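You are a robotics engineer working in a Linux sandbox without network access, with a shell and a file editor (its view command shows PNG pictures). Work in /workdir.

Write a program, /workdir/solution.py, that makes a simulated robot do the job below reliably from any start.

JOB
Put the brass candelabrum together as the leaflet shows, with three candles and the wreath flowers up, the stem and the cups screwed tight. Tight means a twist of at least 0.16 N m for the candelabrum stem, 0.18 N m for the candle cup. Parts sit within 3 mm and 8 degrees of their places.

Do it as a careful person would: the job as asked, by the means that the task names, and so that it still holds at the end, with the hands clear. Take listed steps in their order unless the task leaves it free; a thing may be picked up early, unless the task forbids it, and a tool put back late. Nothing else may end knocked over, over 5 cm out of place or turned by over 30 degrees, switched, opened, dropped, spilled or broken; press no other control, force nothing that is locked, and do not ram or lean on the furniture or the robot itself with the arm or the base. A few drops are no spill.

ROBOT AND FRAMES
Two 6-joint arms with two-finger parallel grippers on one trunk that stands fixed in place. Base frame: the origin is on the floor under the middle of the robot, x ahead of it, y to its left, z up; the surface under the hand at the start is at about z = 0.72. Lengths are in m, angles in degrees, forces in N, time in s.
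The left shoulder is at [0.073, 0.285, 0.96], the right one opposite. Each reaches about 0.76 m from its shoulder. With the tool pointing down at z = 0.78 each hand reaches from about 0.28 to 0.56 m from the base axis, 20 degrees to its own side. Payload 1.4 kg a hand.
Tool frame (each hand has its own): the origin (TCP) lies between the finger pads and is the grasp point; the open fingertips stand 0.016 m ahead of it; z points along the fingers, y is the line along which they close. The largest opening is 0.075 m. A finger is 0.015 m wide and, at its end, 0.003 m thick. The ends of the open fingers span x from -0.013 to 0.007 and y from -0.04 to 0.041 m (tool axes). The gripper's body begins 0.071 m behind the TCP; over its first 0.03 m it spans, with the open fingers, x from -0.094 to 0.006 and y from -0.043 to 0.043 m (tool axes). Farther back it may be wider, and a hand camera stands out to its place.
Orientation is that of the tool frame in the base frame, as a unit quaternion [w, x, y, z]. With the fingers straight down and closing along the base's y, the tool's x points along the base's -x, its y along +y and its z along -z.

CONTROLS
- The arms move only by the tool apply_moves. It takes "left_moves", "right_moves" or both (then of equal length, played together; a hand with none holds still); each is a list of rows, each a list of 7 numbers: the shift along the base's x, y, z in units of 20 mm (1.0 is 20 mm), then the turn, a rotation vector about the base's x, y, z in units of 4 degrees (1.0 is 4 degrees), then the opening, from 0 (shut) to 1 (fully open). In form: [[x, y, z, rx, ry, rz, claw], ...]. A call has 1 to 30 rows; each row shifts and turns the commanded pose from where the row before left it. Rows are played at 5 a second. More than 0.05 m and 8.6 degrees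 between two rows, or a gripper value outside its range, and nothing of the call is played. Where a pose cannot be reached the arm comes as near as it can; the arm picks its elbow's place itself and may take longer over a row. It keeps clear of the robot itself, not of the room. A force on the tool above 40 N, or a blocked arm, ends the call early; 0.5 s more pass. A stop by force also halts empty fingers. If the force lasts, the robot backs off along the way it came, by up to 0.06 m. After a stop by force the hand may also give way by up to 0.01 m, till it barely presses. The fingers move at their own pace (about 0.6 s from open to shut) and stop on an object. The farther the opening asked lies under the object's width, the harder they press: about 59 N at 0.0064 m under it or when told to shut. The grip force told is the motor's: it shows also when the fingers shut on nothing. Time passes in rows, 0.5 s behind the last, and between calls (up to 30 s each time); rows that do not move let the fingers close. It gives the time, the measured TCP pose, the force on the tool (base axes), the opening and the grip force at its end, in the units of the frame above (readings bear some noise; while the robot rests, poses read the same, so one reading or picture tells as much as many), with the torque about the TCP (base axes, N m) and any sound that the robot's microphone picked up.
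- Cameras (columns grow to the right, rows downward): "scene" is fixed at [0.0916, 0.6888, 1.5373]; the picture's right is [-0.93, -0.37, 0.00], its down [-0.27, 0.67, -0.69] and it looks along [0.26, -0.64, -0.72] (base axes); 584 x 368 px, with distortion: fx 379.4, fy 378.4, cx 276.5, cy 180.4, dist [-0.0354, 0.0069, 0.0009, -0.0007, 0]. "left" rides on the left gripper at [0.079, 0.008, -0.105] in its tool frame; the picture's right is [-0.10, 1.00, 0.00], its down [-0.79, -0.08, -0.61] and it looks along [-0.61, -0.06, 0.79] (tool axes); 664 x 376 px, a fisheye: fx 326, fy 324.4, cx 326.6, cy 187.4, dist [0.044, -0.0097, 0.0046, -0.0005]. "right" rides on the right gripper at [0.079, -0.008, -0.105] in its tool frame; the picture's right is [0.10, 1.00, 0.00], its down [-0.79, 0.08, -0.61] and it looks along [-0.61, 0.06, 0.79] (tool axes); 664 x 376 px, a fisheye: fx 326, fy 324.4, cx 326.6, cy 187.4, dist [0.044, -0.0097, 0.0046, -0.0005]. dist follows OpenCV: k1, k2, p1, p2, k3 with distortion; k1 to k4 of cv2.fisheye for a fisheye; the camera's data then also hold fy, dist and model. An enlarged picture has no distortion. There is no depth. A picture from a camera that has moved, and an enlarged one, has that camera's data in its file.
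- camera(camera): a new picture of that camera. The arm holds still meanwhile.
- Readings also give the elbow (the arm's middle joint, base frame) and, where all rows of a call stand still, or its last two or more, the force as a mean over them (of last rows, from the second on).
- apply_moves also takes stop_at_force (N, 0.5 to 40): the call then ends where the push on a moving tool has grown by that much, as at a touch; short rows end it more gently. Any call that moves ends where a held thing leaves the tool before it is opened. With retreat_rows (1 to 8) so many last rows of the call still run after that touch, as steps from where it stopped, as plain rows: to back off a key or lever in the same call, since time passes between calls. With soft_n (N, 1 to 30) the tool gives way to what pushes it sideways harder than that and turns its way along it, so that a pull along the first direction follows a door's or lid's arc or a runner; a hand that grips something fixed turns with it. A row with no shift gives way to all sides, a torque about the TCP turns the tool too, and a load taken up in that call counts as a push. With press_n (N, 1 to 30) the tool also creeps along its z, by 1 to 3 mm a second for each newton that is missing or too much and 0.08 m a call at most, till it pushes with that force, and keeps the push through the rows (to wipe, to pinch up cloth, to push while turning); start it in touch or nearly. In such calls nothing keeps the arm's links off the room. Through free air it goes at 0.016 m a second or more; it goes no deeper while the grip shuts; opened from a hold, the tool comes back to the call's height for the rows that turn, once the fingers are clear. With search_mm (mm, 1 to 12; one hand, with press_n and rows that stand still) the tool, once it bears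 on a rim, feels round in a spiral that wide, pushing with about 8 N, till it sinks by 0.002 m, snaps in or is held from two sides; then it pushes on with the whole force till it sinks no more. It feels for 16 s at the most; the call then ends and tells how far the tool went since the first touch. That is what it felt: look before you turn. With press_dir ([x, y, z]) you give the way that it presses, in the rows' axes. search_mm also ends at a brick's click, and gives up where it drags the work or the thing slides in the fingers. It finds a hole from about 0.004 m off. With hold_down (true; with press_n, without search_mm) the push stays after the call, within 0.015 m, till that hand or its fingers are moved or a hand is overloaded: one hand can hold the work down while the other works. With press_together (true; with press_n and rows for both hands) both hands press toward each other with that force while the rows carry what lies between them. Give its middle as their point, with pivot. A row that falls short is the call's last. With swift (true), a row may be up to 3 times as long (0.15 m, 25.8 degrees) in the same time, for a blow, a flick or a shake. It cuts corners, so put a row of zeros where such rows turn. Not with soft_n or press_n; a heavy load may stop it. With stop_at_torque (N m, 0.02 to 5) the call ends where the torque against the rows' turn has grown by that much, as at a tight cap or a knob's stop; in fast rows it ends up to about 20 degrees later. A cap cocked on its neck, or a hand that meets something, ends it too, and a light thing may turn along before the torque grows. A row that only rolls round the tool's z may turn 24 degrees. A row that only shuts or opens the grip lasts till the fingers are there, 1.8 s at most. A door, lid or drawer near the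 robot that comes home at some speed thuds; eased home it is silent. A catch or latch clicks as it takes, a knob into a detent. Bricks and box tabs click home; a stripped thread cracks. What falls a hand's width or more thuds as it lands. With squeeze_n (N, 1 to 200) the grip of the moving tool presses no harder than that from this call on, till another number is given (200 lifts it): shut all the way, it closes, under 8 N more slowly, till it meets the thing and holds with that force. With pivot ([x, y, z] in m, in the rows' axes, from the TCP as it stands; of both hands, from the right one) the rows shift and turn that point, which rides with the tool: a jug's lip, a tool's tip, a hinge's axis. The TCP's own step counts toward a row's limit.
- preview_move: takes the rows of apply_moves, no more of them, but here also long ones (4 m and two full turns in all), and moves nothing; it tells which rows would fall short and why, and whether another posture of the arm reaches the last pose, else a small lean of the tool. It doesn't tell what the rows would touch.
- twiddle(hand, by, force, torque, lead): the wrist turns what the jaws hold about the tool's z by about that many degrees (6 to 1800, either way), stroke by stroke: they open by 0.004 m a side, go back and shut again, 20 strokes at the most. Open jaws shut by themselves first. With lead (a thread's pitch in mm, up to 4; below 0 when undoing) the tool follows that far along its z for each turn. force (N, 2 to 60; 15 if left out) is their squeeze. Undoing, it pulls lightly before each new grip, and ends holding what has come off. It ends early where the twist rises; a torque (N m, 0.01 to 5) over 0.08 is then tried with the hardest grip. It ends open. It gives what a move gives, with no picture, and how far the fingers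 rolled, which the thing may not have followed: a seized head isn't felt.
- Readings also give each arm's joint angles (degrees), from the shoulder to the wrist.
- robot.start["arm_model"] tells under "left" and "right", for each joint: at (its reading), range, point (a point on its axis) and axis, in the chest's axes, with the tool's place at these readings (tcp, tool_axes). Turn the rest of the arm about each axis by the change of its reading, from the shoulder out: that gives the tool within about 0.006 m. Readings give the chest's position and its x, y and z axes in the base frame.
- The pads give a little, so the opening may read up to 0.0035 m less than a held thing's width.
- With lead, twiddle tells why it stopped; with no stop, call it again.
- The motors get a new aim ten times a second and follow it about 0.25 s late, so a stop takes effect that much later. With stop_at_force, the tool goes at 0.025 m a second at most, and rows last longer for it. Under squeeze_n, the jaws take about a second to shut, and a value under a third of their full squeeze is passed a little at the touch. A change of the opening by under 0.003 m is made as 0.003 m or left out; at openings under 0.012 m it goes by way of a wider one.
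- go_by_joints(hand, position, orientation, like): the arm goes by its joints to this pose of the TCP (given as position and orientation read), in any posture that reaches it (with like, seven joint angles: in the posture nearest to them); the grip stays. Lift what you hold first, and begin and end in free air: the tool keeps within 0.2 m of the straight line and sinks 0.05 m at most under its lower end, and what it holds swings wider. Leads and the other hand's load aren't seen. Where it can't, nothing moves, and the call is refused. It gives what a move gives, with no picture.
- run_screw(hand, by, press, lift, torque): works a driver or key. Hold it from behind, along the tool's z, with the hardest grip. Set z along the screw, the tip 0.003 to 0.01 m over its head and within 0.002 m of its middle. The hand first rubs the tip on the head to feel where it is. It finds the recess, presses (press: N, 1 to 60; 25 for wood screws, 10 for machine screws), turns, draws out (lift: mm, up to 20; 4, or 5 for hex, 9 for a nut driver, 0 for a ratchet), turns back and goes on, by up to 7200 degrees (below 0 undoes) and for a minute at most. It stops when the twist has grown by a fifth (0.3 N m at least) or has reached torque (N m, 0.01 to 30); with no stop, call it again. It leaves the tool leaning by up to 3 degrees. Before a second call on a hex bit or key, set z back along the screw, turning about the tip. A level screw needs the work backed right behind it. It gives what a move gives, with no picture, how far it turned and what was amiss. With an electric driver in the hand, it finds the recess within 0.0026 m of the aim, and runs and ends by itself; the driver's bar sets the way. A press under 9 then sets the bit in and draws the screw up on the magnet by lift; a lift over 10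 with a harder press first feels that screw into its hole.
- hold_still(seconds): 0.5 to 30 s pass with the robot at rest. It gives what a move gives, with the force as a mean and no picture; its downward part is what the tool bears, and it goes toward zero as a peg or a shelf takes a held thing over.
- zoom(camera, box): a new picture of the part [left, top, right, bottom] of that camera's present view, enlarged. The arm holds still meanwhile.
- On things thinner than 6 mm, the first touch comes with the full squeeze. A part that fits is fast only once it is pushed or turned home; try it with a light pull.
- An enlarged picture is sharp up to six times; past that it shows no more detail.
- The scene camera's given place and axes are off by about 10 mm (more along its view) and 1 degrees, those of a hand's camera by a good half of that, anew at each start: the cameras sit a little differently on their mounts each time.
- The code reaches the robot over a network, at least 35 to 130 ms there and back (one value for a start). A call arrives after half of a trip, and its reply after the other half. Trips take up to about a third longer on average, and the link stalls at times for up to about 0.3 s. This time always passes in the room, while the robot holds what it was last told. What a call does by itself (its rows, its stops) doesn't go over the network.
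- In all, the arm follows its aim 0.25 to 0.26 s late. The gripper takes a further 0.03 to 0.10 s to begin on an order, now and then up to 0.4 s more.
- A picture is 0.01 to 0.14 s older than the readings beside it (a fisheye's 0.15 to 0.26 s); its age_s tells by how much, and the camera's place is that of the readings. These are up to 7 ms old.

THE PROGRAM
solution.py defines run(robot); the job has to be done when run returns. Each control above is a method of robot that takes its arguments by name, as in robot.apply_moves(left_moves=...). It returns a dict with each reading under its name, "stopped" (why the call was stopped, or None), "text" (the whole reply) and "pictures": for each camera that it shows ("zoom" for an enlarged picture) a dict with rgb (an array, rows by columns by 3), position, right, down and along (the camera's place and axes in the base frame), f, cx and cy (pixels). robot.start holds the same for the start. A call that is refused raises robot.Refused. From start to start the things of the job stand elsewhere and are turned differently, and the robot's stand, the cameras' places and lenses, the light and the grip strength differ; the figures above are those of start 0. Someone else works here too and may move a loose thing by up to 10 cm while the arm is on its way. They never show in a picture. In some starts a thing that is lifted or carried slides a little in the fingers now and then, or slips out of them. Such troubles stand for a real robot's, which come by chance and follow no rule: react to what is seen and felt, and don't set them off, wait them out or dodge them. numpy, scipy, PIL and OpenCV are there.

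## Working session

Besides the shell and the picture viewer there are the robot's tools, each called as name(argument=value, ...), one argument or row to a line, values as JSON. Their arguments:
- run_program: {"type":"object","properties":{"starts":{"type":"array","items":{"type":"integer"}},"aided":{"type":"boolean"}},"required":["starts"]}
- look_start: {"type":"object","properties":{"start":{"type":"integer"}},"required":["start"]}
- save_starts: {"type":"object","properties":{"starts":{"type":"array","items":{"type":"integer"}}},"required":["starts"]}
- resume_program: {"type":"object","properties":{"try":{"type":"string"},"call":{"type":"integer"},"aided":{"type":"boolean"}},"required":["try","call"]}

Start 0 reads:
time: 0.0
left_position: [0.2738, 0.0165, 0.975]
left_orientation: [0.006, 0.004, 1.0, -0.001]
left_contact_force: [0.0, 0.6, -0.7]
left_torque: [-0.01, 0.0, 0.02]
left_finger_gap: 0.075
left_grasp_force: 0.0
left_joint angles: [47.9, 24.5, 0.0, 75.7, 79.3, 90.5, 47.6]
left_elbow: [0.1472, 0.2039, 1.2]
right_position: [0.3071, -0.2465, 1.0272]
right_orientation: [-0.002, -0.001, 1.0, 0.001]
right_contact_force: [0.1, -0.9, 0.0]
right_torque: [0.01, -0.01, 0.01]
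right_finger_gap: 0.075
right_grasp_force: 0.0
right_joint angles: [10.3, 6.3, 0.0, 87.2, 86.7, 89.9, 10.3]
right_elbow: [0.1081, -0.2909, 1.2221]
chest position: [-0.0001, -0.0, 0.96]
chest axes: [[1.0, -0.0004, 0.0], [0.0004, 1.0, 0.0], [0.0, 0.0, 1.0]]
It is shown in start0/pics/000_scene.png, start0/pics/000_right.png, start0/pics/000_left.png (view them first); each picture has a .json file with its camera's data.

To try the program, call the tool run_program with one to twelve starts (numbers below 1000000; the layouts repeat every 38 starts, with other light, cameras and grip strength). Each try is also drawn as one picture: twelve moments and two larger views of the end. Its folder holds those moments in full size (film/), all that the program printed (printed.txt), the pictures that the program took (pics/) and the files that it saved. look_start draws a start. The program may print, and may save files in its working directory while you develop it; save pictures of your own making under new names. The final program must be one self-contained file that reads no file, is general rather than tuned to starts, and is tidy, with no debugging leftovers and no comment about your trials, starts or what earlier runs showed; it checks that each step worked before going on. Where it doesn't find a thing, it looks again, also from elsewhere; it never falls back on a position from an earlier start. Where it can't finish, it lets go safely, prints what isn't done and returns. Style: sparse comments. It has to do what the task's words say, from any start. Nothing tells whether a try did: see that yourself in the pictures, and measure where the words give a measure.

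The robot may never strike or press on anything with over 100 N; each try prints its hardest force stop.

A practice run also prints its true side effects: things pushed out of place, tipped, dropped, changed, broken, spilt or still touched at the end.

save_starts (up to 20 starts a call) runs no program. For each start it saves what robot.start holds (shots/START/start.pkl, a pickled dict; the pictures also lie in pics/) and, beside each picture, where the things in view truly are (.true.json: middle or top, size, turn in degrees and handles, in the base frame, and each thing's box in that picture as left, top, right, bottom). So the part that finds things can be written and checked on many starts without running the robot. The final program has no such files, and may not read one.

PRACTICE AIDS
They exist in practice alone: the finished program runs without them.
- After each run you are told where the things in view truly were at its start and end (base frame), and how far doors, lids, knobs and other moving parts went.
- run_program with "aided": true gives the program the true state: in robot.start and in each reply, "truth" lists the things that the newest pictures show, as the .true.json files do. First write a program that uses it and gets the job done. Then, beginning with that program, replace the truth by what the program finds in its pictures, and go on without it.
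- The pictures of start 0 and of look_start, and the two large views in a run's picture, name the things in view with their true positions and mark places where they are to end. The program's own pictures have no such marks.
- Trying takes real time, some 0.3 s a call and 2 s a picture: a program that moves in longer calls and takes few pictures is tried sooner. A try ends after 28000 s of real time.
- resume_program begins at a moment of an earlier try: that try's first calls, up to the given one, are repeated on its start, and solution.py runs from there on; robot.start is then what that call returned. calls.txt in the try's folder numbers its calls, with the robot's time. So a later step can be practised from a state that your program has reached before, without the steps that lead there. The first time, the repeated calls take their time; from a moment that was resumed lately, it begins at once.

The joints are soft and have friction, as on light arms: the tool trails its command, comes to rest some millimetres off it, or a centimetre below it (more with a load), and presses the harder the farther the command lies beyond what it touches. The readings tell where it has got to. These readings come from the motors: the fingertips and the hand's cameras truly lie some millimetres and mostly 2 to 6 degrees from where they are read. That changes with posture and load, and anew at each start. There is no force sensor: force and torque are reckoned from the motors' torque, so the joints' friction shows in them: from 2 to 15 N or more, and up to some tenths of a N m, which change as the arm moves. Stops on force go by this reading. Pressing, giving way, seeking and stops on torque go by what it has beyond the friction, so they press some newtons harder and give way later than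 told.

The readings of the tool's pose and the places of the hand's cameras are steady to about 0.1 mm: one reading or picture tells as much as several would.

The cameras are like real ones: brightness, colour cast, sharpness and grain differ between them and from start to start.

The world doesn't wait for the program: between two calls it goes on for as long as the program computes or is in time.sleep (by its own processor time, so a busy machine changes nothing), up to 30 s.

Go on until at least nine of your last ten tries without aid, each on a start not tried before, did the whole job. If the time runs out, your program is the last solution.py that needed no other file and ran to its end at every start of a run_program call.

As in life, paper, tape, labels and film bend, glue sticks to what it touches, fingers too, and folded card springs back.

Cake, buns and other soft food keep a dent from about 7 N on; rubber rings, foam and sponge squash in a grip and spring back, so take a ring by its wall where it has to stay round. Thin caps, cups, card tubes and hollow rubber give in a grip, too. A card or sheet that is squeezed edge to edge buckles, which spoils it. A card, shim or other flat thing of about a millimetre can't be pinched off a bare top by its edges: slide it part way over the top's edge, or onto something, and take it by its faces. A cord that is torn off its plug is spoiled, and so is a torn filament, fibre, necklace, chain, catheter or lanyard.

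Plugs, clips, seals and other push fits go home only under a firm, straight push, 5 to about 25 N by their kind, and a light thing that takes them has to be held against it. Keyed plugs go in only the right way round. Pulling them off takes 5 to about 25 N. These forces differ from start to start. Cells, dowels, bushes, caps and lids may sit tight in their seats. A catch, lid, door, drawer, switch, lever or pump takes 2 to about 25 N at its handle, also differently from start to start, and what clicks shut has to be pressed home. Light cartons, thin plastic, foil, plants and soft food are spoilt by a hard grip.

```bash
cd /workdir; ls -laR . | head -50; for f in start0/pics/*.json; do echo $f; cat $f; echo; done; nproc; free -g; python3 -c "import cv2, scipy, numpy; print(cv2.__version__, scipy.__version__, numpy.__version__)"
```

```text
.:
total 16
drwxr-xr-x  4 agent agent 4096 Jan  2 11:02 .
drwxr-xr-x 22 root  root  4096 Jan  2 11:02 ..
drwxr-xr-x  2 agent agent 4096 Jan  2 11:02 pics
drwxr-xr-x  3 agent agent 4096 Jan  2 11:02 start0

./pics:
total 8
drwxr-xr-x 2 agent agent 4096 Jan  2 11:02 .
drwxr-xr-x 4 agent agent 4096 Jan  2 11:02 ..

./start0:
total 12
drwxr-xr-x 3 agent agent 4096 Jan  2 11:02 .
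drwxr-xr-x 4 agent agent 4096 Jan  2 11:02 ..
drwxr-xr-x 2 agent agent 4096 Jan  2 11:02 pics

./start0/pics:
total 1144
drwxr-xr-x 2 agent agent   4096 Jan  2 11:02 .
drwxr-xr-x 3 agent agent   4096 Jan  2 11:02 ..
-rw-r--r-- 1 agent agent    275 Jan  1  1970 000_left.json
-rw-r--r-- 1 agent agent 363712 Jan  1  1970 000_left.png
-rw-r--r-- 1 agent agent    274 Jan  1  1970 000_right.json
-rw-r--r-- 1 agent agent 421620 Jan  1  1970 000_right.png
-rw-r--r-- 1 agent agent    276 Jan  1  1970 000_scene.json
-rw-r--r-- 1 agent agent 363489 Jan  1  1970 000_scene.png
start0/pics/000_left.json
{"position": [0.193, 0.0245, 1.0811], "right": [0.1053, 0.9944, -0.0012], "down": [0.7794, -0.0818, 0.6212], "along": [0.6176, -0.0663, -0.7837], "f": 326.0, "cx": 326.6, "cy": 187.4, "fy": 324.4, "dist": [0.044, -0.0097, 0.0046, -0.0005], "model": "fisheye", "age_s": 0.189}
start0/pics/000_right.json
{"position": [0.2279, -0.255, 1.1318], "right": [-0.0967, 0.9954, 0.0017], "down": [0.7902, 0.0758, 0.6081], "along": [0.6051, 0.0602, -0.7939], "f": 326.0, "cx": 326.6, "cy": 187.4, "fy": 324.4, "dist": [0.044, -0.0097, 0.0046, -0.0005], "model": "fisheye", "age_s": 0.169}
start0/pics/000_scene.json
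{"position": [0.0916, 0.6888, 1.5373], "right": [-0.929, -0.3702, 0.0], "down": [-0.2677, 0.6718, -0.6907], "along": [0.2557, -0.6416, -0.7232], "f": 379.4, "cx": 276.5, "cy": 180.4, "fy": 378.4, "dist": [-0.0354, 0.0069, 0.0009, -0.0007, 0], "model": "radial", "age_s": 0.02}
2
               total        used        free      shared  buff/cache   available
Mem:               3           0           3           0           0           3
Swap:              0           0           0
4.12.0 1.16.1 2.3.5
```

View /workdir/start0/pics/000_scene.png

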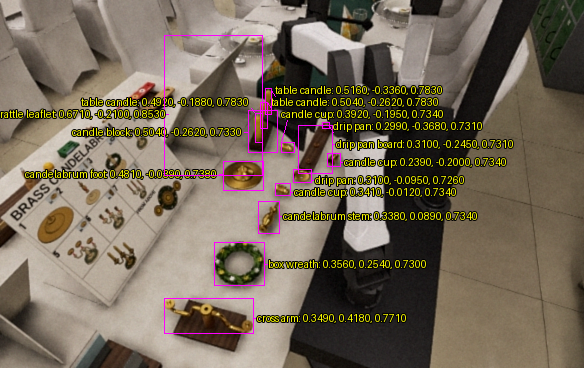

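View /workdir/start0/pics/000_right.png

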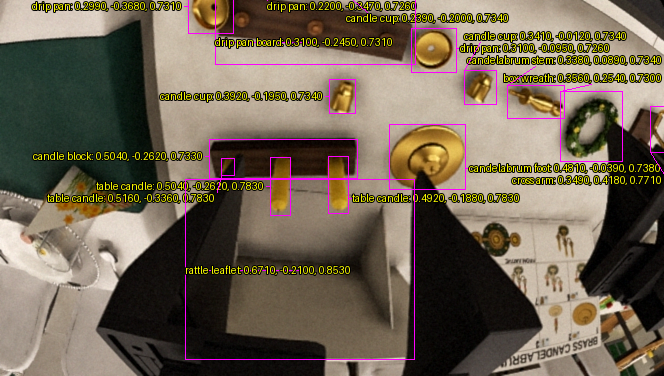

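View /workdir/start0/pics/000_left.png

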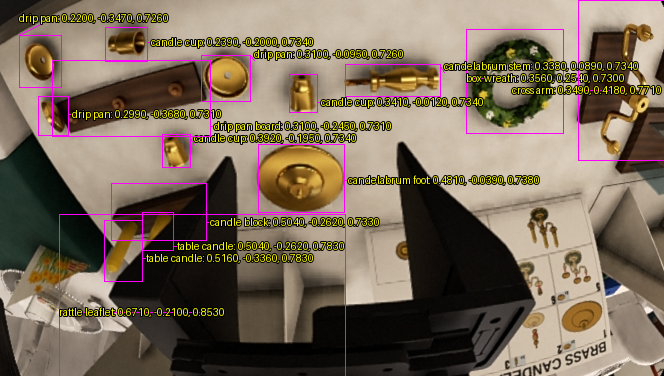

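save_starts(
  starts=[0,1,2,3,4,5,6,7,8,9,10,11,12,13,14,15,16,17,18,19],
)

```text
shots/0: start.pkl, pics/000_scene.true.json, pics/000_right.true.json, pics/000_left.true.json
shots/1: start.pkl, pics/000_scene.true.json, pics/000_right.true.json, pics/000_left.true.json
shots/2: start.pkl, pics/000_scene.true.json, pics/000_right.true.json, pics/000_left.true.json
shots/3: start.pkl, pics/000_scene.true.json, pics/000_right.true.json, pics/000_left.true.json
shots/4: start.pkl, pics/000_scene.true.json, pics/000_right.true.json, pics/000_left.true.json
shots/5: start.pkl, pics/000_scene.true.json, pics/000_right.true.json, pics/000_left.true.json
shots/6: start.pkl, pics/000_scene.true.json, pics/000_right.true.json, pics/000_left.true.json
shots/7: start.pkl, pics/000_scene.true.json, pics/000_right.true.json, pics/000_left.true.json
shots/8: start.pkl, pics/000_scene.true.json, pics/000_right.true.json, pics/000_left.true.json
shots/9: start.pkl, pics/000_scene.true.json, pics/000_right.true.json, pics/000_left.true.json
shots/10: start.pkl, pics/000_scene.true.json, pics/000_right.true.json, pics/000_left.true.json
shots/11: start.pkl, pics/000_scene.true.json, pics/000_right.true.json, pics/000_left.true.json
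shots/12: start.pkl, pics/000_scene.true.json, pics/000_right.true.json, pics/000_left.true.json
shots/13: start.pkl, pics/000_scene.true.json, pics/000_right.true.json, pics/000_left.true.json
shots/14: start.pkl, pics/000_scene.true.json, pics/000_right.true.json, pics/000_left.true.json
shots/15: start.pkl, pics/000_scene.true.json, pics/000_right.true.json, pics/000_left.true.json
shots/16: start.pkl, pics/000_scene.true.json, pics/000_right.true.json, pics/000_left.true.json
shots/17: start.pkl, pics/000_scene.true.json, pics/000_right.true.json, pics/000_left.true.json
shots/18: start.pkl, pics/000_scene.true.json, pics/000_right.true.json, pics/000_left.true.json
shots/19: start.pkl, pics/000_scene.true.json, pics/000_right.true.json, pics/000_left.true.json
```

look_start(
  start=1,
)

```text
time: 0.0
left_position: [0.2688, 0.0418, 0.9382]
left_orientation: [-0.001, 0.003, 1.0, -0.006]
left_contact_force: [-0.1, -0.1, -0.1]
left_torque: [0.01, 0.02, -0.03]
left_finger_gap: 0.075
left_grasp_force: 0.1
left_joint angles: [45.4, 19.8, 0.0, 90.8, 69.0, 89.4, 45.0]
left_elbow: [0.1371, 0.2219, 1.2081]
right_position: [0.351, -0.2648, 0.9772]
right_orientation: [0.001, 0.0, 1.0, 0.004]
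right_contact_force: [0.3, -0.8, -0.1]
right_torque: [0.03, 0.01, 0.0]
right_finger_gap: 0.075
right_grasp_force: 0.0
right_joint angles: [5.8, 14.1, 0.0, 89.4, 76.4, 89.5, 5.7]
right_elbow: [0.144, -0.292, 1.2162]
chest position: [0.0001, -0.0001, 0.9601]
chest axes: [[1.0, -0.0004, 0.0], [0.0004, 1.0, 0.0], [0.0, 0.0, 1.0]]
pictures: runs/002_start1/pics/000_scene.png, runs/002_start1/pics/000_right.png, runs/002_start1/pics/000_left.png
```

save_starts(
  starts=[20,21,22,23,24,25,26,27,28,29,30,31,32,33,34,35,36,37,38,39],
)

```text
shots/20: start.pkl, pics/000_scene.true.json, pics/000_right.true.json, pics/000_left.true.json
shots/21: start.pkl, pics/000_scene.true.json, pics/000_right.true.json, pics/000_left.true.json
shots/22: start.pkl, pics/000_scene.true.json, pics/000_right.true.json, pics/000_left.true.json
shots/23: start.pkl, pics/000_scene.true.json, pics/000_right.true.json, pics/000_left.true.json
shots/24: start.pkl, pics/000_scene.true.json, pics/000_right.true.json, pics/000_left.true.json
shots/25: start.pkl, pics/000_scene.true.json, pics/000_right.true.json, pics/000_left.true.json
shots/26: start.pkl, pics/000_scene.true.json, pics/000_right.true.json, pics/000_left.true.json
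shots/27: start.pkl, pics/000_scene.true.json, pics/000_right.true.json, pics/000_left.true.json
shots/28: start.pkl, pics/000_scene.true.json, pics/000_right.true.json, pics/000_left.true.json
shots/29: start.pkl, pics/000_scene.true.json, pics/000_right.true.json, pics/000_left.true.json
shots/30: start.pkl, pics/000_scene.true.json, pics/000_right.true.json, pics/000_left.true.json
shots/31: start.pkl, pics/000_scene.true.json, pics/000_right.true.json, pics/000_left.true.json
shots/32: start.pkl, pics/000_scene.true.json, pics/000_right.true.json, pics/000_left.true.json
shots/33: start.pkl, pics/000_scene.true.json, pics/000_right.true.json, pics/000_left.true.json
shots/34: start.pkl, pics/000_scene.true.json, pics/000_right.true.json, pics/000_left.true.json
shots/35: start.pkl, pics/000_scene.true.json, pics/000_right.true.json, pics/000_left.true.json
shots/36: start.pkl, pics/000_scene.true.json, pics/000_right.true.json, pics/000_left.true.json
shots/37: start.pkl, pics/000_scene.true.json, pics/000_right.true.json, pics/000_left.true.json
shots/38: start.pkl, pics/000_scene.true.json, pics/000_right.true.json, pics/000_left.true.json
shots/39: start.pkl, pics/000_scene.true.json, pics/000_right.true.json, pics/000_left.true.json
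```

```bash
cd /workdir; ls -R shots/0 runs; cat shots/0/pics/000_scene.true.json; echo; python3 -c "
import pickle
d=pickle.load(open('shots/0/start.pkl','rb'))
for k,v in d.items():
    if k=='pictures':
        for c,p in v.items(): print(c,{a:(b if a!='rgb' else b.shape) for a,b in p.items()})
    else: print(k,repr(v))
"
```

```text
runs:
002_start1

runs/002_start1:
pics

runs/002_start1/pics:
000_left.json
000_left.png
000_right.json
000_right.png
000_scene.json
000_scene.png

shots/0:
pics
start.pkl

shots/0/pics:
000_left.json
000_left.png
000_left.true.json
000_right.json
000_right.png
000_right.true.json
000_scene.json
000_scene.png
000_scene.true.json
{"time_s": 0.0, "things": [{"name": "candelabrum foot", "centre": [0.481, -0.039, 0.738], "size": [0.124, 0.124, 0.036], "yaw": -4.0, "tilt": 0, "foot_top_z": [0.72, 0.756], "box": [223, 161, 263, 190]}, {"name": "box wreath", "centre": [0.356, 0.254, 0.73], "size": [0.12, 0.12, 0.021], "yaw": 133.0, "tilt": 0, "foot_top_z": [0.72, 0.741], "box": [214, 242, 264, 285]}, {"name": "cross arm", "centre": [0.349, 0.418, 0.771], "size": [0.198, 0.026, 0.062], "yaw": 6.0, "tilt": 0, "foot_top_z": [0.74, 0.802], "box": [164, 298, 253, 333]}, {"name": "drip pan", "centre": [0.22, -0.347, 0.726], "size": [0.054, 0.051, 0.012], "yaw": 90.0, "tilt": 0, "foot_top_z": [0.72, 0.732]}, {"name": "table candle", "centre": [0.492, -0.188, 0.783], "size": [0.022, 0.022, 0.115], "yaw": -81.0, "tilt": 0, "foot_top_z": [0.726, 0.841], "box": [255, 113, 262, 142]}, {"name": "drip pan", "centre": [0.31, -0.095, 0.726], "size": [0.054, 0.051, 0.012], "yaw": 75.0, "tilt": 0, "foot_top_z": [0.72, 0.732], "box": [293, 169, 311, 182]}, {"name": "table candle", "centre": [0.504, -0.262, 0.783], "size": [0.022, 0.022, 0.115], "yaw": -81.0, "tilt":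 0, "foot_top_z": [0.726, 0.841], "box": [260, 102, 267, 128]}, {"name": "drip pan", "centre": [0.299, -0.368, 0.731], "size": [0.054, 0.051, 0.012], "yaw": 112.0, "tilt": 22, "foot_top_z": [0.712, 0.749], "box": [322, 122, 329, 128]}, {"name": "table candle", "centre": [0.516, -0.336, 0.783], "size": [0.022, 0.022, 0.115], "yaw": -81.0, "tilt": 0, "foot_top_z": [0.726, 0.841], "box": [265, 88, 271, 114]}, {"name": "candelabrum stem", "centre": [0.338, 0.089, 0.734], "size": [0.029, 0.029, 0.104], "yaw": -93.0, "tilt": 90, "foot_top_z": [0.72, 0.749], "box": [258, 201, 279, 233]}, {"name": "candle cup", "centre": [0.392, -0.195, 0.734], "size": [0.029, 0.029, 0.036], "yaw": 175.0, "tilt": 90, "foot_top_z": [0.72, 0.749], "box": [281, 142, 294, 152]}, {"name": "candle cup", "centre": [0.341, -0.012, 0.734], "size": [0.029, 0.029, 0.036], "yaw": 172.0, "tilt": 90, "foot_top_z": [0.72, 0.749], "box": [275, 183, 290, 195]}, {"name": "candle cup", "centre": [0.239, -0.2, 0.734], "size": [0.029, 0.029, 0.036], "yaw": -104.0, "tilt": 90, "foot_top_z": [0.72, 0.749], "box": [327, 153, 340, 166]}, {"name": "drip pan board", "centre": [0.31, -0.245, 0.731], "size": [0.23, 0.05, 0.022], "yaw": -90.0, "tilt": 0, "foot_top_z": [0.72, 0.742], "box": [298, 125, 332, 173]}, {"name": "candle block", "centre": [0.504, -0.262, 0.733], "size": [0.21, 0.05, 0.026], "yaw": -81.0, "tilt": 0, "foot_top_z": [0.72, 0.746], "box": [248, 110, 277, 152]}, {"name": "rattle leaflet", "centre": [0.671, -0.21, 0.853], "size": [0.42, 0.193, 0.265], "yaw": 90.0, "tilt": 0, "foot_top_z": [0.72, 0.985], "box": [164, 35, 262, 175]}]}
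stopped None
text 'time: 0.0\nleft_position: [0.2738, 0.0165, 0.975]\nleft_orientation: [0.006, 0.004, 1.0, -0.001]\nleft_contact_force: [0.0, 0.6, -0.7]\nleft_torque: [-0.01, 0.0, 0.02]\nleft_finger_gap: 0.075\nleft_grasp_force: 0.0\nleft_joint angles: [47.9, 24.5, 0.0, 75.7, 79.3, 90.5, 47.6]\nleft_elbow: [0.1472, 0.2039, 1.2]\nright_position: [0.3071, -0.2465, 1.0272]\nright_orientation: [-0.002, -0.001, 1.0, 0.001]\nright_contact_force: [0.1, -0.9, 0.0]\nright_torque: [0.01, -0.01, 0.01]\nright_finger_gap: 0.075\nright_grasp_force: 0.0\nright_joint angles: [10.3, 6.3, 0.0, 87.2, 86.7, 89.9, 10.3]\nright_elbow: [0.1081, -0.2909, 1.2221]\nchest position: [-0.0001, -0.0, 0.96]\nchest axes: [[1.0, -0.0004, 0.0], [0.0004, 1.0, 0.0], [0.0, 0.0, 1.0]]'
time 0.0
left_position [0.2738, 0.0165, 0.975]
left_orientation [0.006, 0.004, 1.0, -0.001]
left_contact_force [0.0, 0.6, -0.7]
left_torque [-0.01, 0.0, 0.02]
left_finger_gap 0.075
left_grasp_force 0.0
left_joint angles [47.9, 24.5, 0.0, 75.7, 79.3, 90.5, 47.6]
left_elbow [0.1472, 0.2039, 1.2]
right_position [0.3071, -0.2465, 1.0272]
right_orientation [-0.002, -0.001, 1.0, 0.001]
right_contact_force [0.1, -0.9, 0.0]
right_torque [0.01, -0.01, 0.01]
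right_finger_gap 0.075
right_grasp_force 0.0
right_joint angles [10.3, 6.3, 0.0, 87.2, 86.7, 89.9, 10.3]
right_elbow [0.1081, -0.2909, 1.2221]
chest position [-0.0001, -0.0, 0.96]
chest axes [[1.0, -0.0004, 0.0], [0.0004, 1.0, 0.0], [0.0, 0.0, 1.0]]
scene {'position': array([0.0916, 0.6888, 1.5373]), 'right': array([-0.929 , -0.3702,  0.    ]), 'down': array([-0.2677,  0.6718, -0.6907]), 'along': array([ 0.2557, -0.6416, -0.7232]), 'f': 379.4, 'cx': 276.5, 'cy': 180.4, 'fy': 378.4, 'dist': array([-0.0354,  0.0069,  0.0009, -0.0007,  0.    ]), 'model': 'radial', 'age_s': 0.02, 'rgb': (368, 584, 3)}
right {'position': array([ 0.2279, -0.255 ,  1.1318]), 'right': array([-0.0967,  0.9954,  0.0017]), 'down': array([0.7902, 0.0758, 0.6081]), 'along': array([ 0.6051,  0.0602, -0.7939]), 'f': 326.0, 'cx': 326.6, 'cy': 187.4, 'fy': 324.4, 'dist': array([ 0.044 , -0.0097,  0.0046, -0.0005]), 'model': 'fisheye', 'age_s': 0.169, 'rgb': (376, 664, 3)}
left {'position': array([0.193 , 0.0245, 1.0811]), 'right': array([ 0.1053,  0.9944, -0.0012]), 'down': array([ 0.7794, -0.0818,  0.6212]), 'along': array([ 0.6176, -0.0663, -0.7837]), 'f': 326.0, 'cx': 326.6, 'cy': 187.4, 'fy': 324.4, 'dist': array([ 0.044 , -0.0097,  0.0046, -0.0005]), 'model': 'fisheye', 'age_s': 0.189, 'rgb': (376, 664, 3)}
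arm_model {'left': {'at': [47.93, 24.51, 0.0, 75.67, 79.29, 90.46, 47.6], 'range': [[-148.0, 173.0], [-88.0, 118.0], [0.0, 0.0], [2.0, 175.0], [-88.0, 88.0], [2.0, 178.0], [-118.0, 118.0]], 'point': [[0.06, 0.3, -0.0409], [0.0734, 0.2851, 0.0], [0.0734, 0.2851, 0.0], [0.1468, 0.2038, 0.2402], [0.3154, 0.0169, 0.2559], [0.3424, -0.0129, 0.1823], [0.3163, 0.0164, 0.1466]], 'axis': [[0.0, 0.0, -1.0], [0.7424, 0.67, 0.0], [0.0, 0.0, 0.0], [0.7424, 0.67, 0.0], [0.7424, 0.67, 0.0], [0.6699, -0.7424, 0.0091], [-0.0121, 0.0013, 0.9999]], 'slides': [False, False, False, False, False, False, False], 'tcp': [0.2739, 0.0165, 0.0151], 'tool_axes': [[-0.9999, 0.0058, -0.0121], [0.0058, 1.0, -0.0012], [0.0121, -0.0013, -0.9999]]}, 'right': {'at': [10.34, 6.3, 0.0, 87.21, 86.72, 89.85, 10.27], 'range': [[-148.0, 173.0], [-88.0, 118.0], [0.0, 0.0], [2.0, 175.0], [-88.0, 88.0], [2.0, 178.0], [-118.0, 118.0]], 'point': [[0.06, -0.3, -0.0409], [0.0797, -0.2964, 0.0], [0.0797, -0.2964, 0.0], [0.1082, -0.2912, 0.2624], [0.3523, -0.2466, 0.3073], [0.3909, -0.2396, 0.2332], [0.3519, -0.2467, 0.198]], 'axis': [[0.0, 0.0, 1.0], [-0.1795, 0.9838, 0.0], [0.0, 0.0, 0.0], [-0.1795, 0.9838, 0.0], [-0.1795, 0.9838, 0.0], [-0.9838, -0.1795, 0.004], [-0.0044, 0.0018, -1.0]], 'slides': [False, False, False, False, False, False, False], 'tcp': [0.3073, -0.2465, 0.0672], 'tool_axes': [[-1.0, -0.0013, 0.0044], [-0.0013, 1.0, 0.0018], [-0.0044, 0.0018, -1.0]]}}
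```

View /workdir/runs/002_start1/pics/000_scene.png

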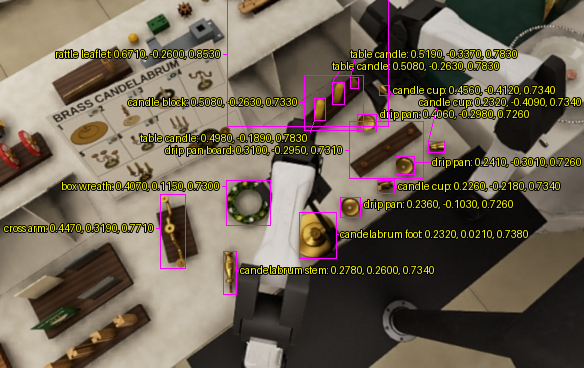

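```bash
cd /workdir; mkdir -p dev; cat > dev/lay.py <<'E'
import json,pickle,numpy as np
def truth(s):
    out=[]
    for c in ['scene','left','right']:
        for t in json.load(open(f'/workdir/shots/{s}/pics/000_{c}.true.json'))['things']:
            if not any(o['name']==t['name'] and np.allclose(o['centre'],t['centre'],atol=2e-3) for o in out): out.append(t)
    return out
if __name__=='__main__':
  for s in range(40):
    T=truth(s)
    d=pickle.load(open(f'/workdir/shots/{s}/start.pkl','rb'))
    print('==',s,'scene',d['pictures']['scene']['position'],d['pictures']['scene']['rgb'].shape,round(d['pictures']['scene']['f']), 'L',d['left_position'],'R',d['right_position'])
    if s<6:
      for t in sorted(T,key=lambda t:t['name']):
        print('   ',t['name'],t['centre'],t['size'],t['yaw'],t['tilt'],t['foot_top_z'],{k:v for k,v in t.items() if k not in ('name','centre','size','yaw','tilt','foot_top_z','box')})
E
python3 dev/lay.py
```

```text
== 0 scene [0.0916 0.6888 1.5373] (368, 584, 3) 379 L [0.2738, 0.0165, 0.975] R [0.3071, -0.2465, 1.0272]
    box wreath [0.356, 0.254, 0.73] [0.12, 0.12, 0.021] 133.0 0 [0.72, 0.741] {}
    candelabrum foot [0.481, -0.039, 0.738] [0.124, 0.124, 0.036] -4.0 0 [0.72, 0.756] {}
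    candelabrum stem [0.338, 0.089, 0.734] [0.029, 0.029, 0.104] -93.0 90 [0.72, 0.749] {}
    candle block [0.504, -0.262, 0.733] [0.21, 0.05, 0.026] -81.0 0 [0.72, 0.746] {}
    candle cup [0.392, -0.195, 0.734] [0.029, 0.029, 0.036] 175.0 90 [0.72, 0.749] {}
    candle cup [0.341, -0.012, 0.734] [0.029, 0.029, 0.036] 172.0 90 [0.72, 0.749] {}
    candle cup [0.239, -0.2, 0.734] [0.029, 0.029, 0.036] -104.0 90 [0.72, 0.749] {}
    cross arm [0.349, 0.418, 0.771] [0.198, 0.026, 0.062] 6.0 0 [0.74, 0.802] {}
    drip pan [0.22, -0.347, 0.726] [0.054, 0.051, 0.012] 90.0 0 [0.72, 0.732] {}
    drip pan [0.31, -0.095, 0.726] [0.054, 0.051, 0.012] 75.0 0 [0.72, 0.732] {}
    drip pan [0.299, -0.368, 0.731] [0.054, 0.051, 0.012] 112.0 22 [0.712, 0.749] {}
    drip pan board [0.31, -0.245, 0.731] [0.23, 0.05, 0.022] -90.0 0 [0.72, 0.742] {}
    rattle leaflet [0.671, -0.21, 0.853] [0.42, 0.193, 0.265] 90.0 0 [0.72, 0.985] {}
    table candle [0.492, -0.188, 0.783] [0.022, 0.022, 0.115] -81.0 0 [0.726, 0.841] {}
    table candle [0.504, -0.262, 0.783] [0.022, 0.022, 0.115] -81.0 0 [0.726, 0.841] {}
    table candle [0.516, -0.336, 0.783] [0.022, 0.022, 0.115] -81.0 0 [0.726, 0.841] {}
== 1 scene [0.1489 0.199  1.8168] (368, 584, 3) 408 L [0.2688, 0.0418, 0.9382] R [0.351, -0.2648, 0.9772]
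    box wreath [0.407, 0.115, 0.73] [0.12, 0.12, 0.021] -168.0 0 [0.72, 0.741] {}
    candelabrum foot [0.232, 0.021, 0.738] [0.124, 0.124, 0.036] 5.0 0 [0.72, 0.756] {}
    candelabrum stem [0.278, 0.26, 0.734] [0.029, 0.029, 0.104] 150.0 90 [0.72, 0.749] {}
    candle block [0.508, -0.263, 0.733] [0.21, 0.05, 0.026] -82.0 0 [0.72, 0.746] {}
    candle cup [0.226, -0.218, 0.734] [0.029, 0.029, 0.036] -113.0 90 [0.72, 0.749] {}
    candle cup [0.232, -0.409, 0.734] [0.029, 0.029, 0.036] 61.0 90 [0.72, 0.749] {}
    candle cup [0.456, -0.412, 0.734] [0.029, 0.029, 0.036] -166.0 90 [0.72, 0.749] {}
    cross arm [0.447, 0.319, 0.771] [0.198, 0.026, 0.062] -17.0 0 [0.74, 0.802] {}
    drip pan [0.406, -0.298, 0.726] [0.054, 0.051, 0.012] -157.0 0 [0.72, 0.732] {}
    drip pan [0.236, -0.103, 0.726] [0.054, 0.051, 0.012] 114.0 0 [0.72, 0.732] {}
    drip pan [0.241, -0.301, 0.726] [0.054, 0.051, 0.012] -116.0 0 [0.72, 0.732] {}
    drip pan board [0.31, -0.295, 0.731] [0.23, 0.05, 0.022] -90.0 0 [0.72, 0.742] {}
    rattle leaflet [0.671, -0.26, 0.853] [0.42, 0.193, 0.265] 90.0 0 [0.72, 0.985] {}
    table candle [0.498, -0.189, 0.783] [0.022, 0.022, 0.115] -82.0 0 [0.726, 0.841] {}
    table candle [0.508, -0.263, 0.783] [0.022, 0.022, 0.115] -82.0 0 [0.726, 0.841] {}
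    table candle [0.519, -0.337, 0.783] [0.022, 0.022, 0.115] -82.0 0 [0.726, 0.841] {}
== 2 scene [0.1312 0.8722 1.0813] (368, 584, 3) 504 L [0.3271, 0.0619, 0.9392] R [0.2784, -0.1838, 1.0199]
    box wreath [0.286, 0.179, 0.73] [0.12, 0.12, 0.021] 93.0 0 [0.72, 0.741] {}
    branch stand [0.398, 0.378, 0.759] [0.08, 0.14, 0.078] -90.0 0 [0.72, 0.798] {}
    candelabrum foot [0.332, -0.065, 0.738] [0.124, 0.124, 0.036] 34.0 0 [0.72, 0.756] {}
    candelabrum stem [0.426, 0.233, 0.734] [0.029, 0.029, 0.104] 156.0 90 [0.72, 0.749] {}
    candle block [0.477, -0.328, 0.733] [0.21, 0.05, 0.026] -88.0 0 [0.72, 0.746] {}
    candle cup [0.363, -0.449, 0.734] [0.029, 0.029, 0.036] -59.0 90 [0.72, 0.749] {}
    candle cup [0.377, -0.268, 0.734] [0.029, 0.029, 0.036] 133.0 90 [0.72, 0.749] {}
    candle cup [0.485, -0.171, 0.734] [0.029, 0.029, 0.036] -96.0 90 [0.72, 0.749] {}
    cross arm [0.398, 0.378, 0.771] [0.198, 0.026, 0.062] 0.0 0 [0.74, 0.802] {}
    drip pan [0.483, -0.061, 0.726] [0.054, 0.051, 0.012] 171.0 0 [0.72, 0.732] {}
    drip pan [0.21, -0.381, 0.726] [0.054, 0.051, 0.012] 106.0 0 [0.72, 0.732] {}
    drip pan [0.301, -0.34, 0.734] [0.054, 0.051, 0.012] -81.0 0 [0.728, 0.74] {}
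    drip pan board [0.31, -0.295, 0.731] [0.23, 0.05, 0.022] -90.0 0 [0.72, 0.742] {}
    table candle [0.475, -0.253, 0.783] [0.022, 0.022, 0.115] -88.0 0 [0.726, 0.841] {}
    table candle [0.477, -0.328, 0.783] [0.022, 0.022, 0.115] -88.0 0 [0.726, 0.841] {}
    table candle [0.479, -0.403, 0.783] [0.022, 0.022, 0.115] -88.0 0 [0.726, 0.841] {}
== 3 scene [ 0.1827 -0.9558  1.2492] (368, 584, 3) 504 L [0.2692, 0.0437, 0.988] R [0.3083, -0.2453, 0.9679]
    box wreath [0.381, 0.2, 0.73] [0.12, 0.12, 0.021] 115.0 0 [0.72, 0.741] {}
    branch stand [0.406, 0.358, 0.759] [0.08, 0.14, 0.078] -89.0 0 [0.72, 0.798] {}
    candelabrum foot [0.461, -0.03, 0.738] [0.124, 0.124, 0.036] 102.0 0 [0.72, 0.756] {}
    candelabrum stem [0.581, 0.016, 0.734] [0.029, 0.029, 0.104] -74.0 90 [0.72, 0.749] {}
    candle block [0.537, -0.311, 0.733] [0.21, 0.05, 0.026] -88.0 0 [0.72, 0.746] {}
    candle cup [0.42, -0.152, 0.734] [0.029, 0.029, 0.036] -18.0 90 [0.72, 0.749] {}
    candle cup [0.428, -0.467, 0.734] [0.029, 0.029, 0.036] -113.0 90 [0.72, 0.749] {}
    candle cup [0.306, -0.152, 0.734] [0.029, 0.029, 0.036] -158.0 90 [0.72, 0.749] {}
    cross arm [0.406, 0.358, 0.771] [0.198, 0.026, 0.062] 1.0 0 [0.74, 0.802] {}
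    drip pan [0.275, -0.039, 0.726] [0.054, 0.051, 0.012] -60.0 0 [0.72, 0.732] {}
    drip pan [0.404, -0.334, 0.726] [0.054, 0.051, 0.012] 104.0 0 [0.72, 0.732] {}
    drip pan [0.567, -0.471, 0.726] [0.054, 0.051, 0.012] 43.0 0 [0.72, 0.732] {}
    drip pan board [0.359, -0.303, 0.731] [0.23, 0.05, 0.022] -124.0 0 [0.72, 0.742] {}
    table candle [0.535, -0.236, 0.783] [0.022, 0.022, 0.115] -88.0 0 [0.726, 0.841] {}
    table candle [0.537, -0.311, 0.783] [0.022, 0.022, 0.115] -88.0 0 [0.726, 0.841] {}
    table candle [0.539, -0.386, 0.783] [0.022, 0.022, 0.115] -88.0 0 [0.726, 0.841] {}
== 4 scene [0.1798 0.8314 1.4207] (368, 584, 3) 455 L [0.3987, 0.2205, 0.9382] R [0.3639, -0.1507, 0.9373]
    box wreath [0.27, 0.301, 0.73] [0.12, 0.12, 0.021] -139.0 0 [0.72, 0.741] {}
    candelabrum foot [0.446, 0.209, 0.738] [0.124, 0.124, 0.036] -5.0 0 [0.72, 0.756] {}
    candelabrum leaflet [0.659, 0.312, 0.853] [0.42, 0.193, 0.265] -89.0 0 [0.72, 0.985] {}
    candelabrum stem [0.303, 0.134, 0.734] [0.029, 0.029, 0.104] -140.0 90 [0.72, 0.749] {}
    candle block [0.47, -0.096, 0.733] [0.21, 0.05, 0.026] -92.0 0 [0.72, 0.746] {}
    candle cup [0.389, -0.242, 0.734] [0.029, 0.029, 0.036] -175.0 90 [0.72, 0.749] {}
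    candle cup [0.251, 0.022, 0.734] [0.029, 0.029, 0.036] 42.0 90 [0.72, 0.749] {}
    candle cup [0.24, -0.28, 0.734] [0.029, 0.029, 0.036] 166.0 90 [0.72, 0.749] {}
    cross arm [0.363, 0.497, 0.771] [0.198, 0.026, 0.062] -8.0 0 [0.74, 0.802] {}
    drip pan [0.278, -0.124, 0.731] [0.054, 0.051, 0.012] 62.0 22 [0.712, 0.75] {}
    drip pan [0.404, -0.362, 0.726] [0.054, 0.051, 0.012] 140.0 0 [0.72, 0.732] {}
    drip pan [0.29, -0.349, 0.726] [0.054, 0.051, 0.012] 112.0 0 [0.72, 0.732] {}
    drip pan board [0.31, -0.195, 0.731] [0.23, 0.05, 0.022] -90.0 0 [0.72, 0.742] {}
    table candle [0.473, -0.021, 0.783] [0.022, 0.022, 0.115] -92.0 0 [0.726, 0.841] {}
    table candle [0.47, -0.096, 0.783] [0.022, 0.022, 0.115] -92.0 0 [0.726, 0.841] {}
    table candle [0.468, -0.171, 0.783] [0.022, 0.022, 0.115] -92.0 0 [0.726, 0.841] {}
== 5 scene [-0.4456  0.7588  2.1737] (368, 584, 3) 504 L [0.2747, -0.0015, 0.9386] R [0.2862, -0.2707, 1.0186]
    box wreath [0.327, 0.111, 0.73] [0.12, 0.12, 0.021] -93.0 0 [0.72, 0.741] {}
    branch stand [0.439, 0.273, 0.759] [0.08, 0.14, 0.078] -128.0 0 [0.72, 0.798] {}
    candelabrum foot [0.482, -0.05, 0.738] [0.124, 0.124, 0.036] 172.0 0 [0.72, 0.756] {}
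    candelabrum stem [0.483, 0.11, 0.734] [0.029, 0.029, 0.104] -2.0 90 [0.72, 0.749] {}
    candle block [0.489, -0.306, 0.733] [0.21, 0.05, 0.026] -90.0 0 [0.72, 0.746] {}
    candle cup [0.536, -0.46, 0.734] [0.029, 0.029, 0.036] -110.0 90 [0.72, 0.749] {}
    candle cup [0.303, -0.053, 0.734] [0.029, 0.029, 0.036] 118.0 90 [0.72, 0.749] {}
    candle cup [0.42, -0.433, 0.734] [0.029, 0.029, 0.036] -13.0 90 [0.72, 0.749] {}
    cross arm [0.439, 0.273, 0.771] [0.198, 0.026, 0.062] -38.0 0 [0.74, 0.802] {}
    drip pan [0.292, -0.453, 0.726] [0.054, 0.051, 0.012] -4.0 0 [0.72, 0.732] {}
    drip pan [0.379, -0.291, 0.726] [0.054, 0.051, 0.012] 104.0 0 [0.72, 0.732] {}
    drip pan [0.295, -0.134, 0.726] [0.054, 0.051, 0.012] -88.0 0 [0.72, 0.732] {}
    drip pan board [0.31, -0.295, 0.731] [0.23, 0.05, 0.022] -90.0 0 [0.72, 0.742] {}
    table candle [0.489, -0.231, 0.783] [0.022, 0.022, 0.115] -90.0 0 [0.726, 0.841] {}
    table candle [0.489, -0.306, 0.783] [0.022, 0.022, 0.115] -90.0 0 [0.726, 0.841] {}
    table candle [0.489, -0.381, 0.783] [0.022, 0.022, 0.115] -90.0 0 [0.726, 0.841] {}
== 6 scene [-0.0325  0.7899  1.3595] (368, 584, 3) 484 L [0.3659, 0.1524, 0.9369] R [0.3162, -0.1089, 0.9749]
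== 7 scene [0.2053 0.8107 1.4691] (368, 584, 3) 386 L [0.3167, 0.1038, 0.9376] R [0.3131, -0.5408, 0.938]
== 8 scene [-0.0041  1.2326  1.1403] (368, 584, 3) 504 L [0.368, 0.1484, 0.938] R [0.3005, -0.1446, 0.9812]
== 9 scene [0.2798 0.6361 1.6187] (368, 584, 3) 416 L [0.2742, 0.0048, 0.9387] R [0.323, -0.2787, 0.9367]
== 10 scene [ 0.0337 -0.3484  1.7015] (368, 584, 3) 363 L [0.3045, 0.1368, 0.9683] R [0.2636, -0.4613, 1.016]
== 11 scene [0.3242 0.8675 1.4236] (368, 584, 3) 395 L [0.2595, 0.0813, 1.0001] R [0.3138, -0.1119, 0.9613]
== 12 scene [0.0855 0.4108 2.0846] (368, 584, 3) 504 L [0.2732, 0.0137, 0.9715] R [0.3161, -0.2359, 1.0177]
== 13 scene [-0.005  -0.967   1.5303] (368, 584, 3) 504 L [0.32, 0.2341, 0.9797] R [0.3203, -0.0969, 0.9697]
== 14 scene [0.0334 0.8236 1.338 ] (368, 584, 3) 420 L [0.3032, 0.1429, 0.9714] R [0.3727, -0.2215, 0.9362]
== 15 scene [0.1066 0.0554 1.7699] (368, 584, 3) 431 L [0.326, 0.0825, 0.9374] R [0.2315, -0.5008, 1.0096]
== 16 scene [0.2636 1.0114 1.115 ] (368, 584, 3) 504 L [0.3408, 0.198, 0.9763] R [0.3177, -0.1013, 0.9379]
== 17 scene [0.0297 1.0197 1.5528] (368, 584, 3) 504 L [0.2676, 0.0483, 1.0039] R [0.2264, -0.4989, 1.0083]
== 18 scene [0.1672 0.6621 1.4245] (368, 584, 3) 426 L [0.2739, 0.0187, 0.9383] R [0.285, -0.2748, 0.9596]
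== 19 scene [-0.1524 -1.0548  2.1321] (368, 584, 3) 504 L [0.404, 0.3916, 0.9352] R [0.3134, -0.4119, 1.0168]
== 20 scene [-0.363   0.8183  2.1738] (368, 584, 3) 504 L [0.2651, 0.0566, 0.9752] R [0.3532, -0.2242, 0.9744]
== 21 scene [-0.0423  1.0721  1.5926] (368, 584, 3) 504 L [0.344, 0.192, 0.9736] R [0.3221, -0.081, 0.9372]
== 22 scene [0.2527 1.0133 1.0327] (368, 584, 3) 504 L [0.3036, 0.1382, 0.9792] R [0.3135, -0.1119, 0.9373]
== 23 scene [0.0136 0.8488 1.0617] (368, 584, 3) 498 L [0.273, 0.024, 0.9863] R [0.3869, -0.3201, 0.9365]
== 24 scene [0.1049 0.0882 1.8733] (368, 584, 3) 442 L [0.3838, 0.232, 0.9366] R [0.2777, -0.4451, 0.9677]
== 25 scene [0.0637 0.9677 1.6521] (368, 584, 3) 504 L [0.2715, 0.0435, 0.9383] R [0.3578, -0.2358, 0.9785]
== 26 scene [0.1099 0.1062 1.8063] (368, 584, 3) 468 L [0.2711, 0.0248, 0.9626] R [0.2975, -0.2974, 0.9894]
== 27 scene [0.2388 0.8508 1.4758] (368, 584, 3) 401 L [0.2988, 0.1485, 0.964] R [0.3153, -0.1039, 0.9367]
== 28 scene [0.2442 0.6664 1.5154] (368, 584, 3) 413 L [0.2695, 0.0378, 0.9866] R [0.3709, -0.3002, 0.9367]
== 29 scene [0.1381 0.6706 1.5483] (368, 584, 3) 384 L [0.268, 0.0449, 0.9681] R [0.3172, -0.2336, 1.0227]
== 30 scene [0.0979 0.9085 1.0387] (368, 584, 3) 504 L [0.3276, 0.0591, 0.9387] R [0.3105, -0.2419, 1.0028]
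== 31 scene [0.1077 0.7122 1.5521] (368, 584, 3) 377 L [0.3689, 0.136, 0.937] R [0.3002, -0.1432, 1.0033]
== 32 scene [0.3717 0.9354 1.0646] (368, 584, 3) 404 L [0.3249, 0.0708, 0.9383] R [0.3622, -0.2959, 0.9366]
== 33 scene [0.1429 0.7055 1.4381] (368, 584, 3) 462 L [0.2588, 0.0848, 1.0035] R [0.3647, -0.2131, 0.9362]
== 34 scene [0.1025 0.7903 1.4093] (368, 584, 3) 485 L [0.3109, 0.1214, 0.9788] R [0.3162, -0.1023, 0.9373]
== 35 scene [0.1984 0.7446 1.492 ] (368, 584, 3) 401 L [0.2692, 0.0481, 0.9885] R [0.2919, -0.2641, 1.03]
== 36 scene [ 0.2376 -0.0868  1.8203] (368, 584, 3) 391 L [0.3337, 0.2141, 0.9373] R [0.3091, -0.1224, 0.9842]
== 37 scene [-0.0612  1.1804  1.1755] (368, 584, 3) 504 L [0.3246, 0.0741, 0.9384] R [0.3461, -0.1911, 0.9686]
== 38 scene [-0.4733  1.5659  2.2603] (368, 584, 3) 504 L [0.2745, 0.0014, 0.9381] R [0.3705, -0.296, 0.9367]
== 39 scene [0.2232 0.785  1.3875] (368, 584, 3) 457 L [0.2696, 0.0356, 0.9383] R [0.313, -0.239, 0.9939]
```

```bash
cd /workdir; cat > solution.py <<'E'
import numpy as np
def run(robot):
    r = robot.camera(camera="scene")
    print(r["text"])
    r = robot.zoom(camera="scene", box=[40, 40, 230, 190])
    print(r["text"])
    print({k:v for k,v in r["pictures"]["zoom"].items() if k!='rgb'}, r["pictures"]["zoom"]["rgb"].shape)
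    r = robot.zoom(camera="scene", box=[40, 70, 140, 170])
    r = robot.zoom(camera="scene", box=[110, 50, 210, 150])
    r = robot.zoom(camera="scene", box=[90, 110, 190, 210])
    r = robot.zoom(camera="scene", box=[140, 170, 250, 290])
    r = robot.zoom(camera="scene", box=[290, 110, 460, 260])
    print(r.get("truth"))
    print(dir(robot))
E
```

```text
(no output)
```

run_program(
  starts=[1],
  aided=true,
)

```text
start 1: the program ran to its end; ended at 1 s after 7 calls; force stops 0; side effects: none; picture: runs/004_start1/film.png
truly, at the start (base frame, m): candelabrum foot middle [0.232, 0.021, 0.738], turned 5.0 degrees; box wreath middle [0.407, 0.115, 0.73], turned -168.0 degrees; cross arm middle [0.447, 0.319, 0.771], turned -17.0 degrees; drip pan middle [0.406, -0.298, 0.726], turned -157.0 degrees; table candle middle [0.498, -0.189, 0.783], turned -82.0 degrees; drip pan middle [0.236, -0.103, 0.726], turned 114.0 degrees; table candle middle [0.508, -0.263, 0.783], turned -82.0 degrees; drip pan middle [0.241, -0.301, 0.726], turned -116.0 degrees; table candle middle [0.519, -0.337, 0.783], turned -82.0 degrees; candelabrum stem middle [0.278, 0.26, 0.734], turned 150.0 degrees; candle cup middle [0.226, -0.218, 0.734], turned -113.0 degrees; candle cup middle [0.232, -0.409, 0.734], turned 61.0 degrees; candle cup middle [0.456, -0.412, 0.734], turned -166.0 degrees; drip pan board middle [0.31, -0.295, 0.731], turned -90.0 degrees; candle block middle [0.508, -0.263, 0.733], turned -82.0 degrees; rattle leaflet middle [0.671, -0.26, 0.853], turned 90.0 degrees
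truly, at the end (base frame, m): candelabrum foot middle [0.232, 0.021, 0.738], turned 5.0 degrees; box wreath middle [0.407, 0.115, 0.73], turned -168.0 degrees; cross arm middle [0.447, 0.319, 0.771], turned -17.0 degrees; drip pan middle [0.406, -0.298, 0.726], turned -157.0 degrees; table candle middle [0.498, -0.189, 0.783], turned -82.0 degrees; drip pan middle [0.236, -0.103, 0.726], turned 114.0 degrees; table candle middle [0.508, -0.263, 0.783], turned -82.0 degrees; drip pan middle [0.241, -0.301, 0.726], turned -116.0 degrees; table candle middle [0.519, -0.337, 0.783], turned -82.0 degrees; candelabrum stem middle [0.278, 0.26, 0.734], turned 150.0 degrees; candle cup middle [0.226, -0.218, 0.734], turned -113.0 degrees; candle cup middle [0.232, -0.409, 0.734], turned 61.0 degrees; candle cup middle [0.456, -0.412, 0.734], turned -166.0 degrees; drip pan board middle [0.31, -0.295, 0.731], turned -90.0 degrees; candle block middle [0.508, -0.263, 0.733], turned -82.0 degrees; rattle leaflet middle [0.671, -0.26, 0.853], turned 90.0 degrees
'name': 'cross arm', 'centre': [0.447, 0.319, 0.771], 'size': [0.198, 0.026, 0.062], 'yaw': -17.0, 'tilt': 0, 'foot_top_z': [0.74, 0.802]}, {'name': 'drip pan', 'centre': [0.406, -0.298, 0.726], 'size': [0.054, 0.051, 0.012], 'yaw': -157.0, 'tilt': 0, 'foot_top_z': [0.72, 0.732]}, {'name': 'table candle', 'centre': [0.498, -0.189, 0.783], 'size': [0.022, 0.022, 0.115], 'yaw': -82.0, 'tilt': 0, 'foot_top_z': [0.726, 0.841]}, {'name': 'drip pan', 'centre': [0.236, -0.103, 0.726], 'size': [0.054, 0.051, 0.012], 'yaw': 114.0, 'tilt': 0, 'foot_top_z': [0.72, 0.732]}, {'name': 'table candle', 'centre': [0.508, -0.263, 0.783], 'size': [0.022, 0.022, 0.115], 'yaw': -82.0, 'tilt': 0, 'foot_top_z': [0.726, 0.841]}, {'name': 'drip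 pan', 'centre': [0.241, -0.301, 0.726], 'size': [0.054, 0.051, 0.012], 'yaw': -116.0, 'tilt': 0, 'foot_top_z': [0.72, 0.732]}, {'name': 'table candle', 'centre': [0.519, -0.337, 0.783], 'size': [0.022, 0.022, 0.115], 'yaw': -82.0, 'tilt': 0, 'foot_top_z': [0.726, 0.841]}, {'name': 'candelabrum stem', 'centre': [0.278, 0.26, 0.734], 'size': [0.029, 0.029, 0.104], 'yaw': 150.0, 'tilt': 90, 'foot_top_z': [0.72, 0.749]}, {'name': 'candle cup', 'centre': [0.226, -0.218, 0.734], 'size': [0.029, 0.029, 0.036], 'yaw': -113.0, 'tilt': 90, 'foot_top_z': [0.72, 0.749]}, {'name': 'candle cup', 'centre': [0.232, -0.409, 0.734], 'size': [0.029, 0.029, 0.036], 'yaw': 61.0, 'tilt': 90, 'foot_top_z': [0.72, 0.749]}, {'name': 'candle cup', 'centre': [0.456, -0.412, 0.734], 'size': [0.029, 0.029, 0.036], 'yaw': -166.0, 'tilt': 90, 'foot_top_z': [0.72, 0.749]}, {'name': 'drip pan board', 'centre': [0.31, -0.295, 0.731], 'size': [0.23, 0.05, 0.022], 'yaw': -90.0, 'tilt': 0, 'foot_top_z': [0.72, 0.742]}, {'name': 'candle block', 'centre': [0.508, -0.263, 0.733], 'size': [0.21, 0.05, 0.026], 'yaw': -82.0, 'tilt': 0, 'foot_top_z': [0.72, 0.746]}, {'name': 'rattle leaflet', 'centre': [0.671, -0.26, 0.853], 'size': [0.42, 0.193, 0.265], 'yaw': 90.0, 'tilt': 0, 'foot_top_z': [0.72, 0.985]}]
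['Refused', '__class__', '__copy__', '__deepcopy__', '__delattr__', '__dict__', '__dir__', '__doc__', '__eq__', '__firstlineno__', '__format__', '__ge__', '__getattr__', '__getattribute__', '__getstate__', '__gt__', '__hash__', '__init__', '__init_subclass__', '__le__', '__lt__', '__module__', '__ne__', '__new__', '__reduce__', '__reduce_ex__', '__repr__', '__setattr__', '__sizeof__', '__static_attributes__', '__str__', '__subclasshook__', '__weakref__', '_answer', '_n', 'start']
```

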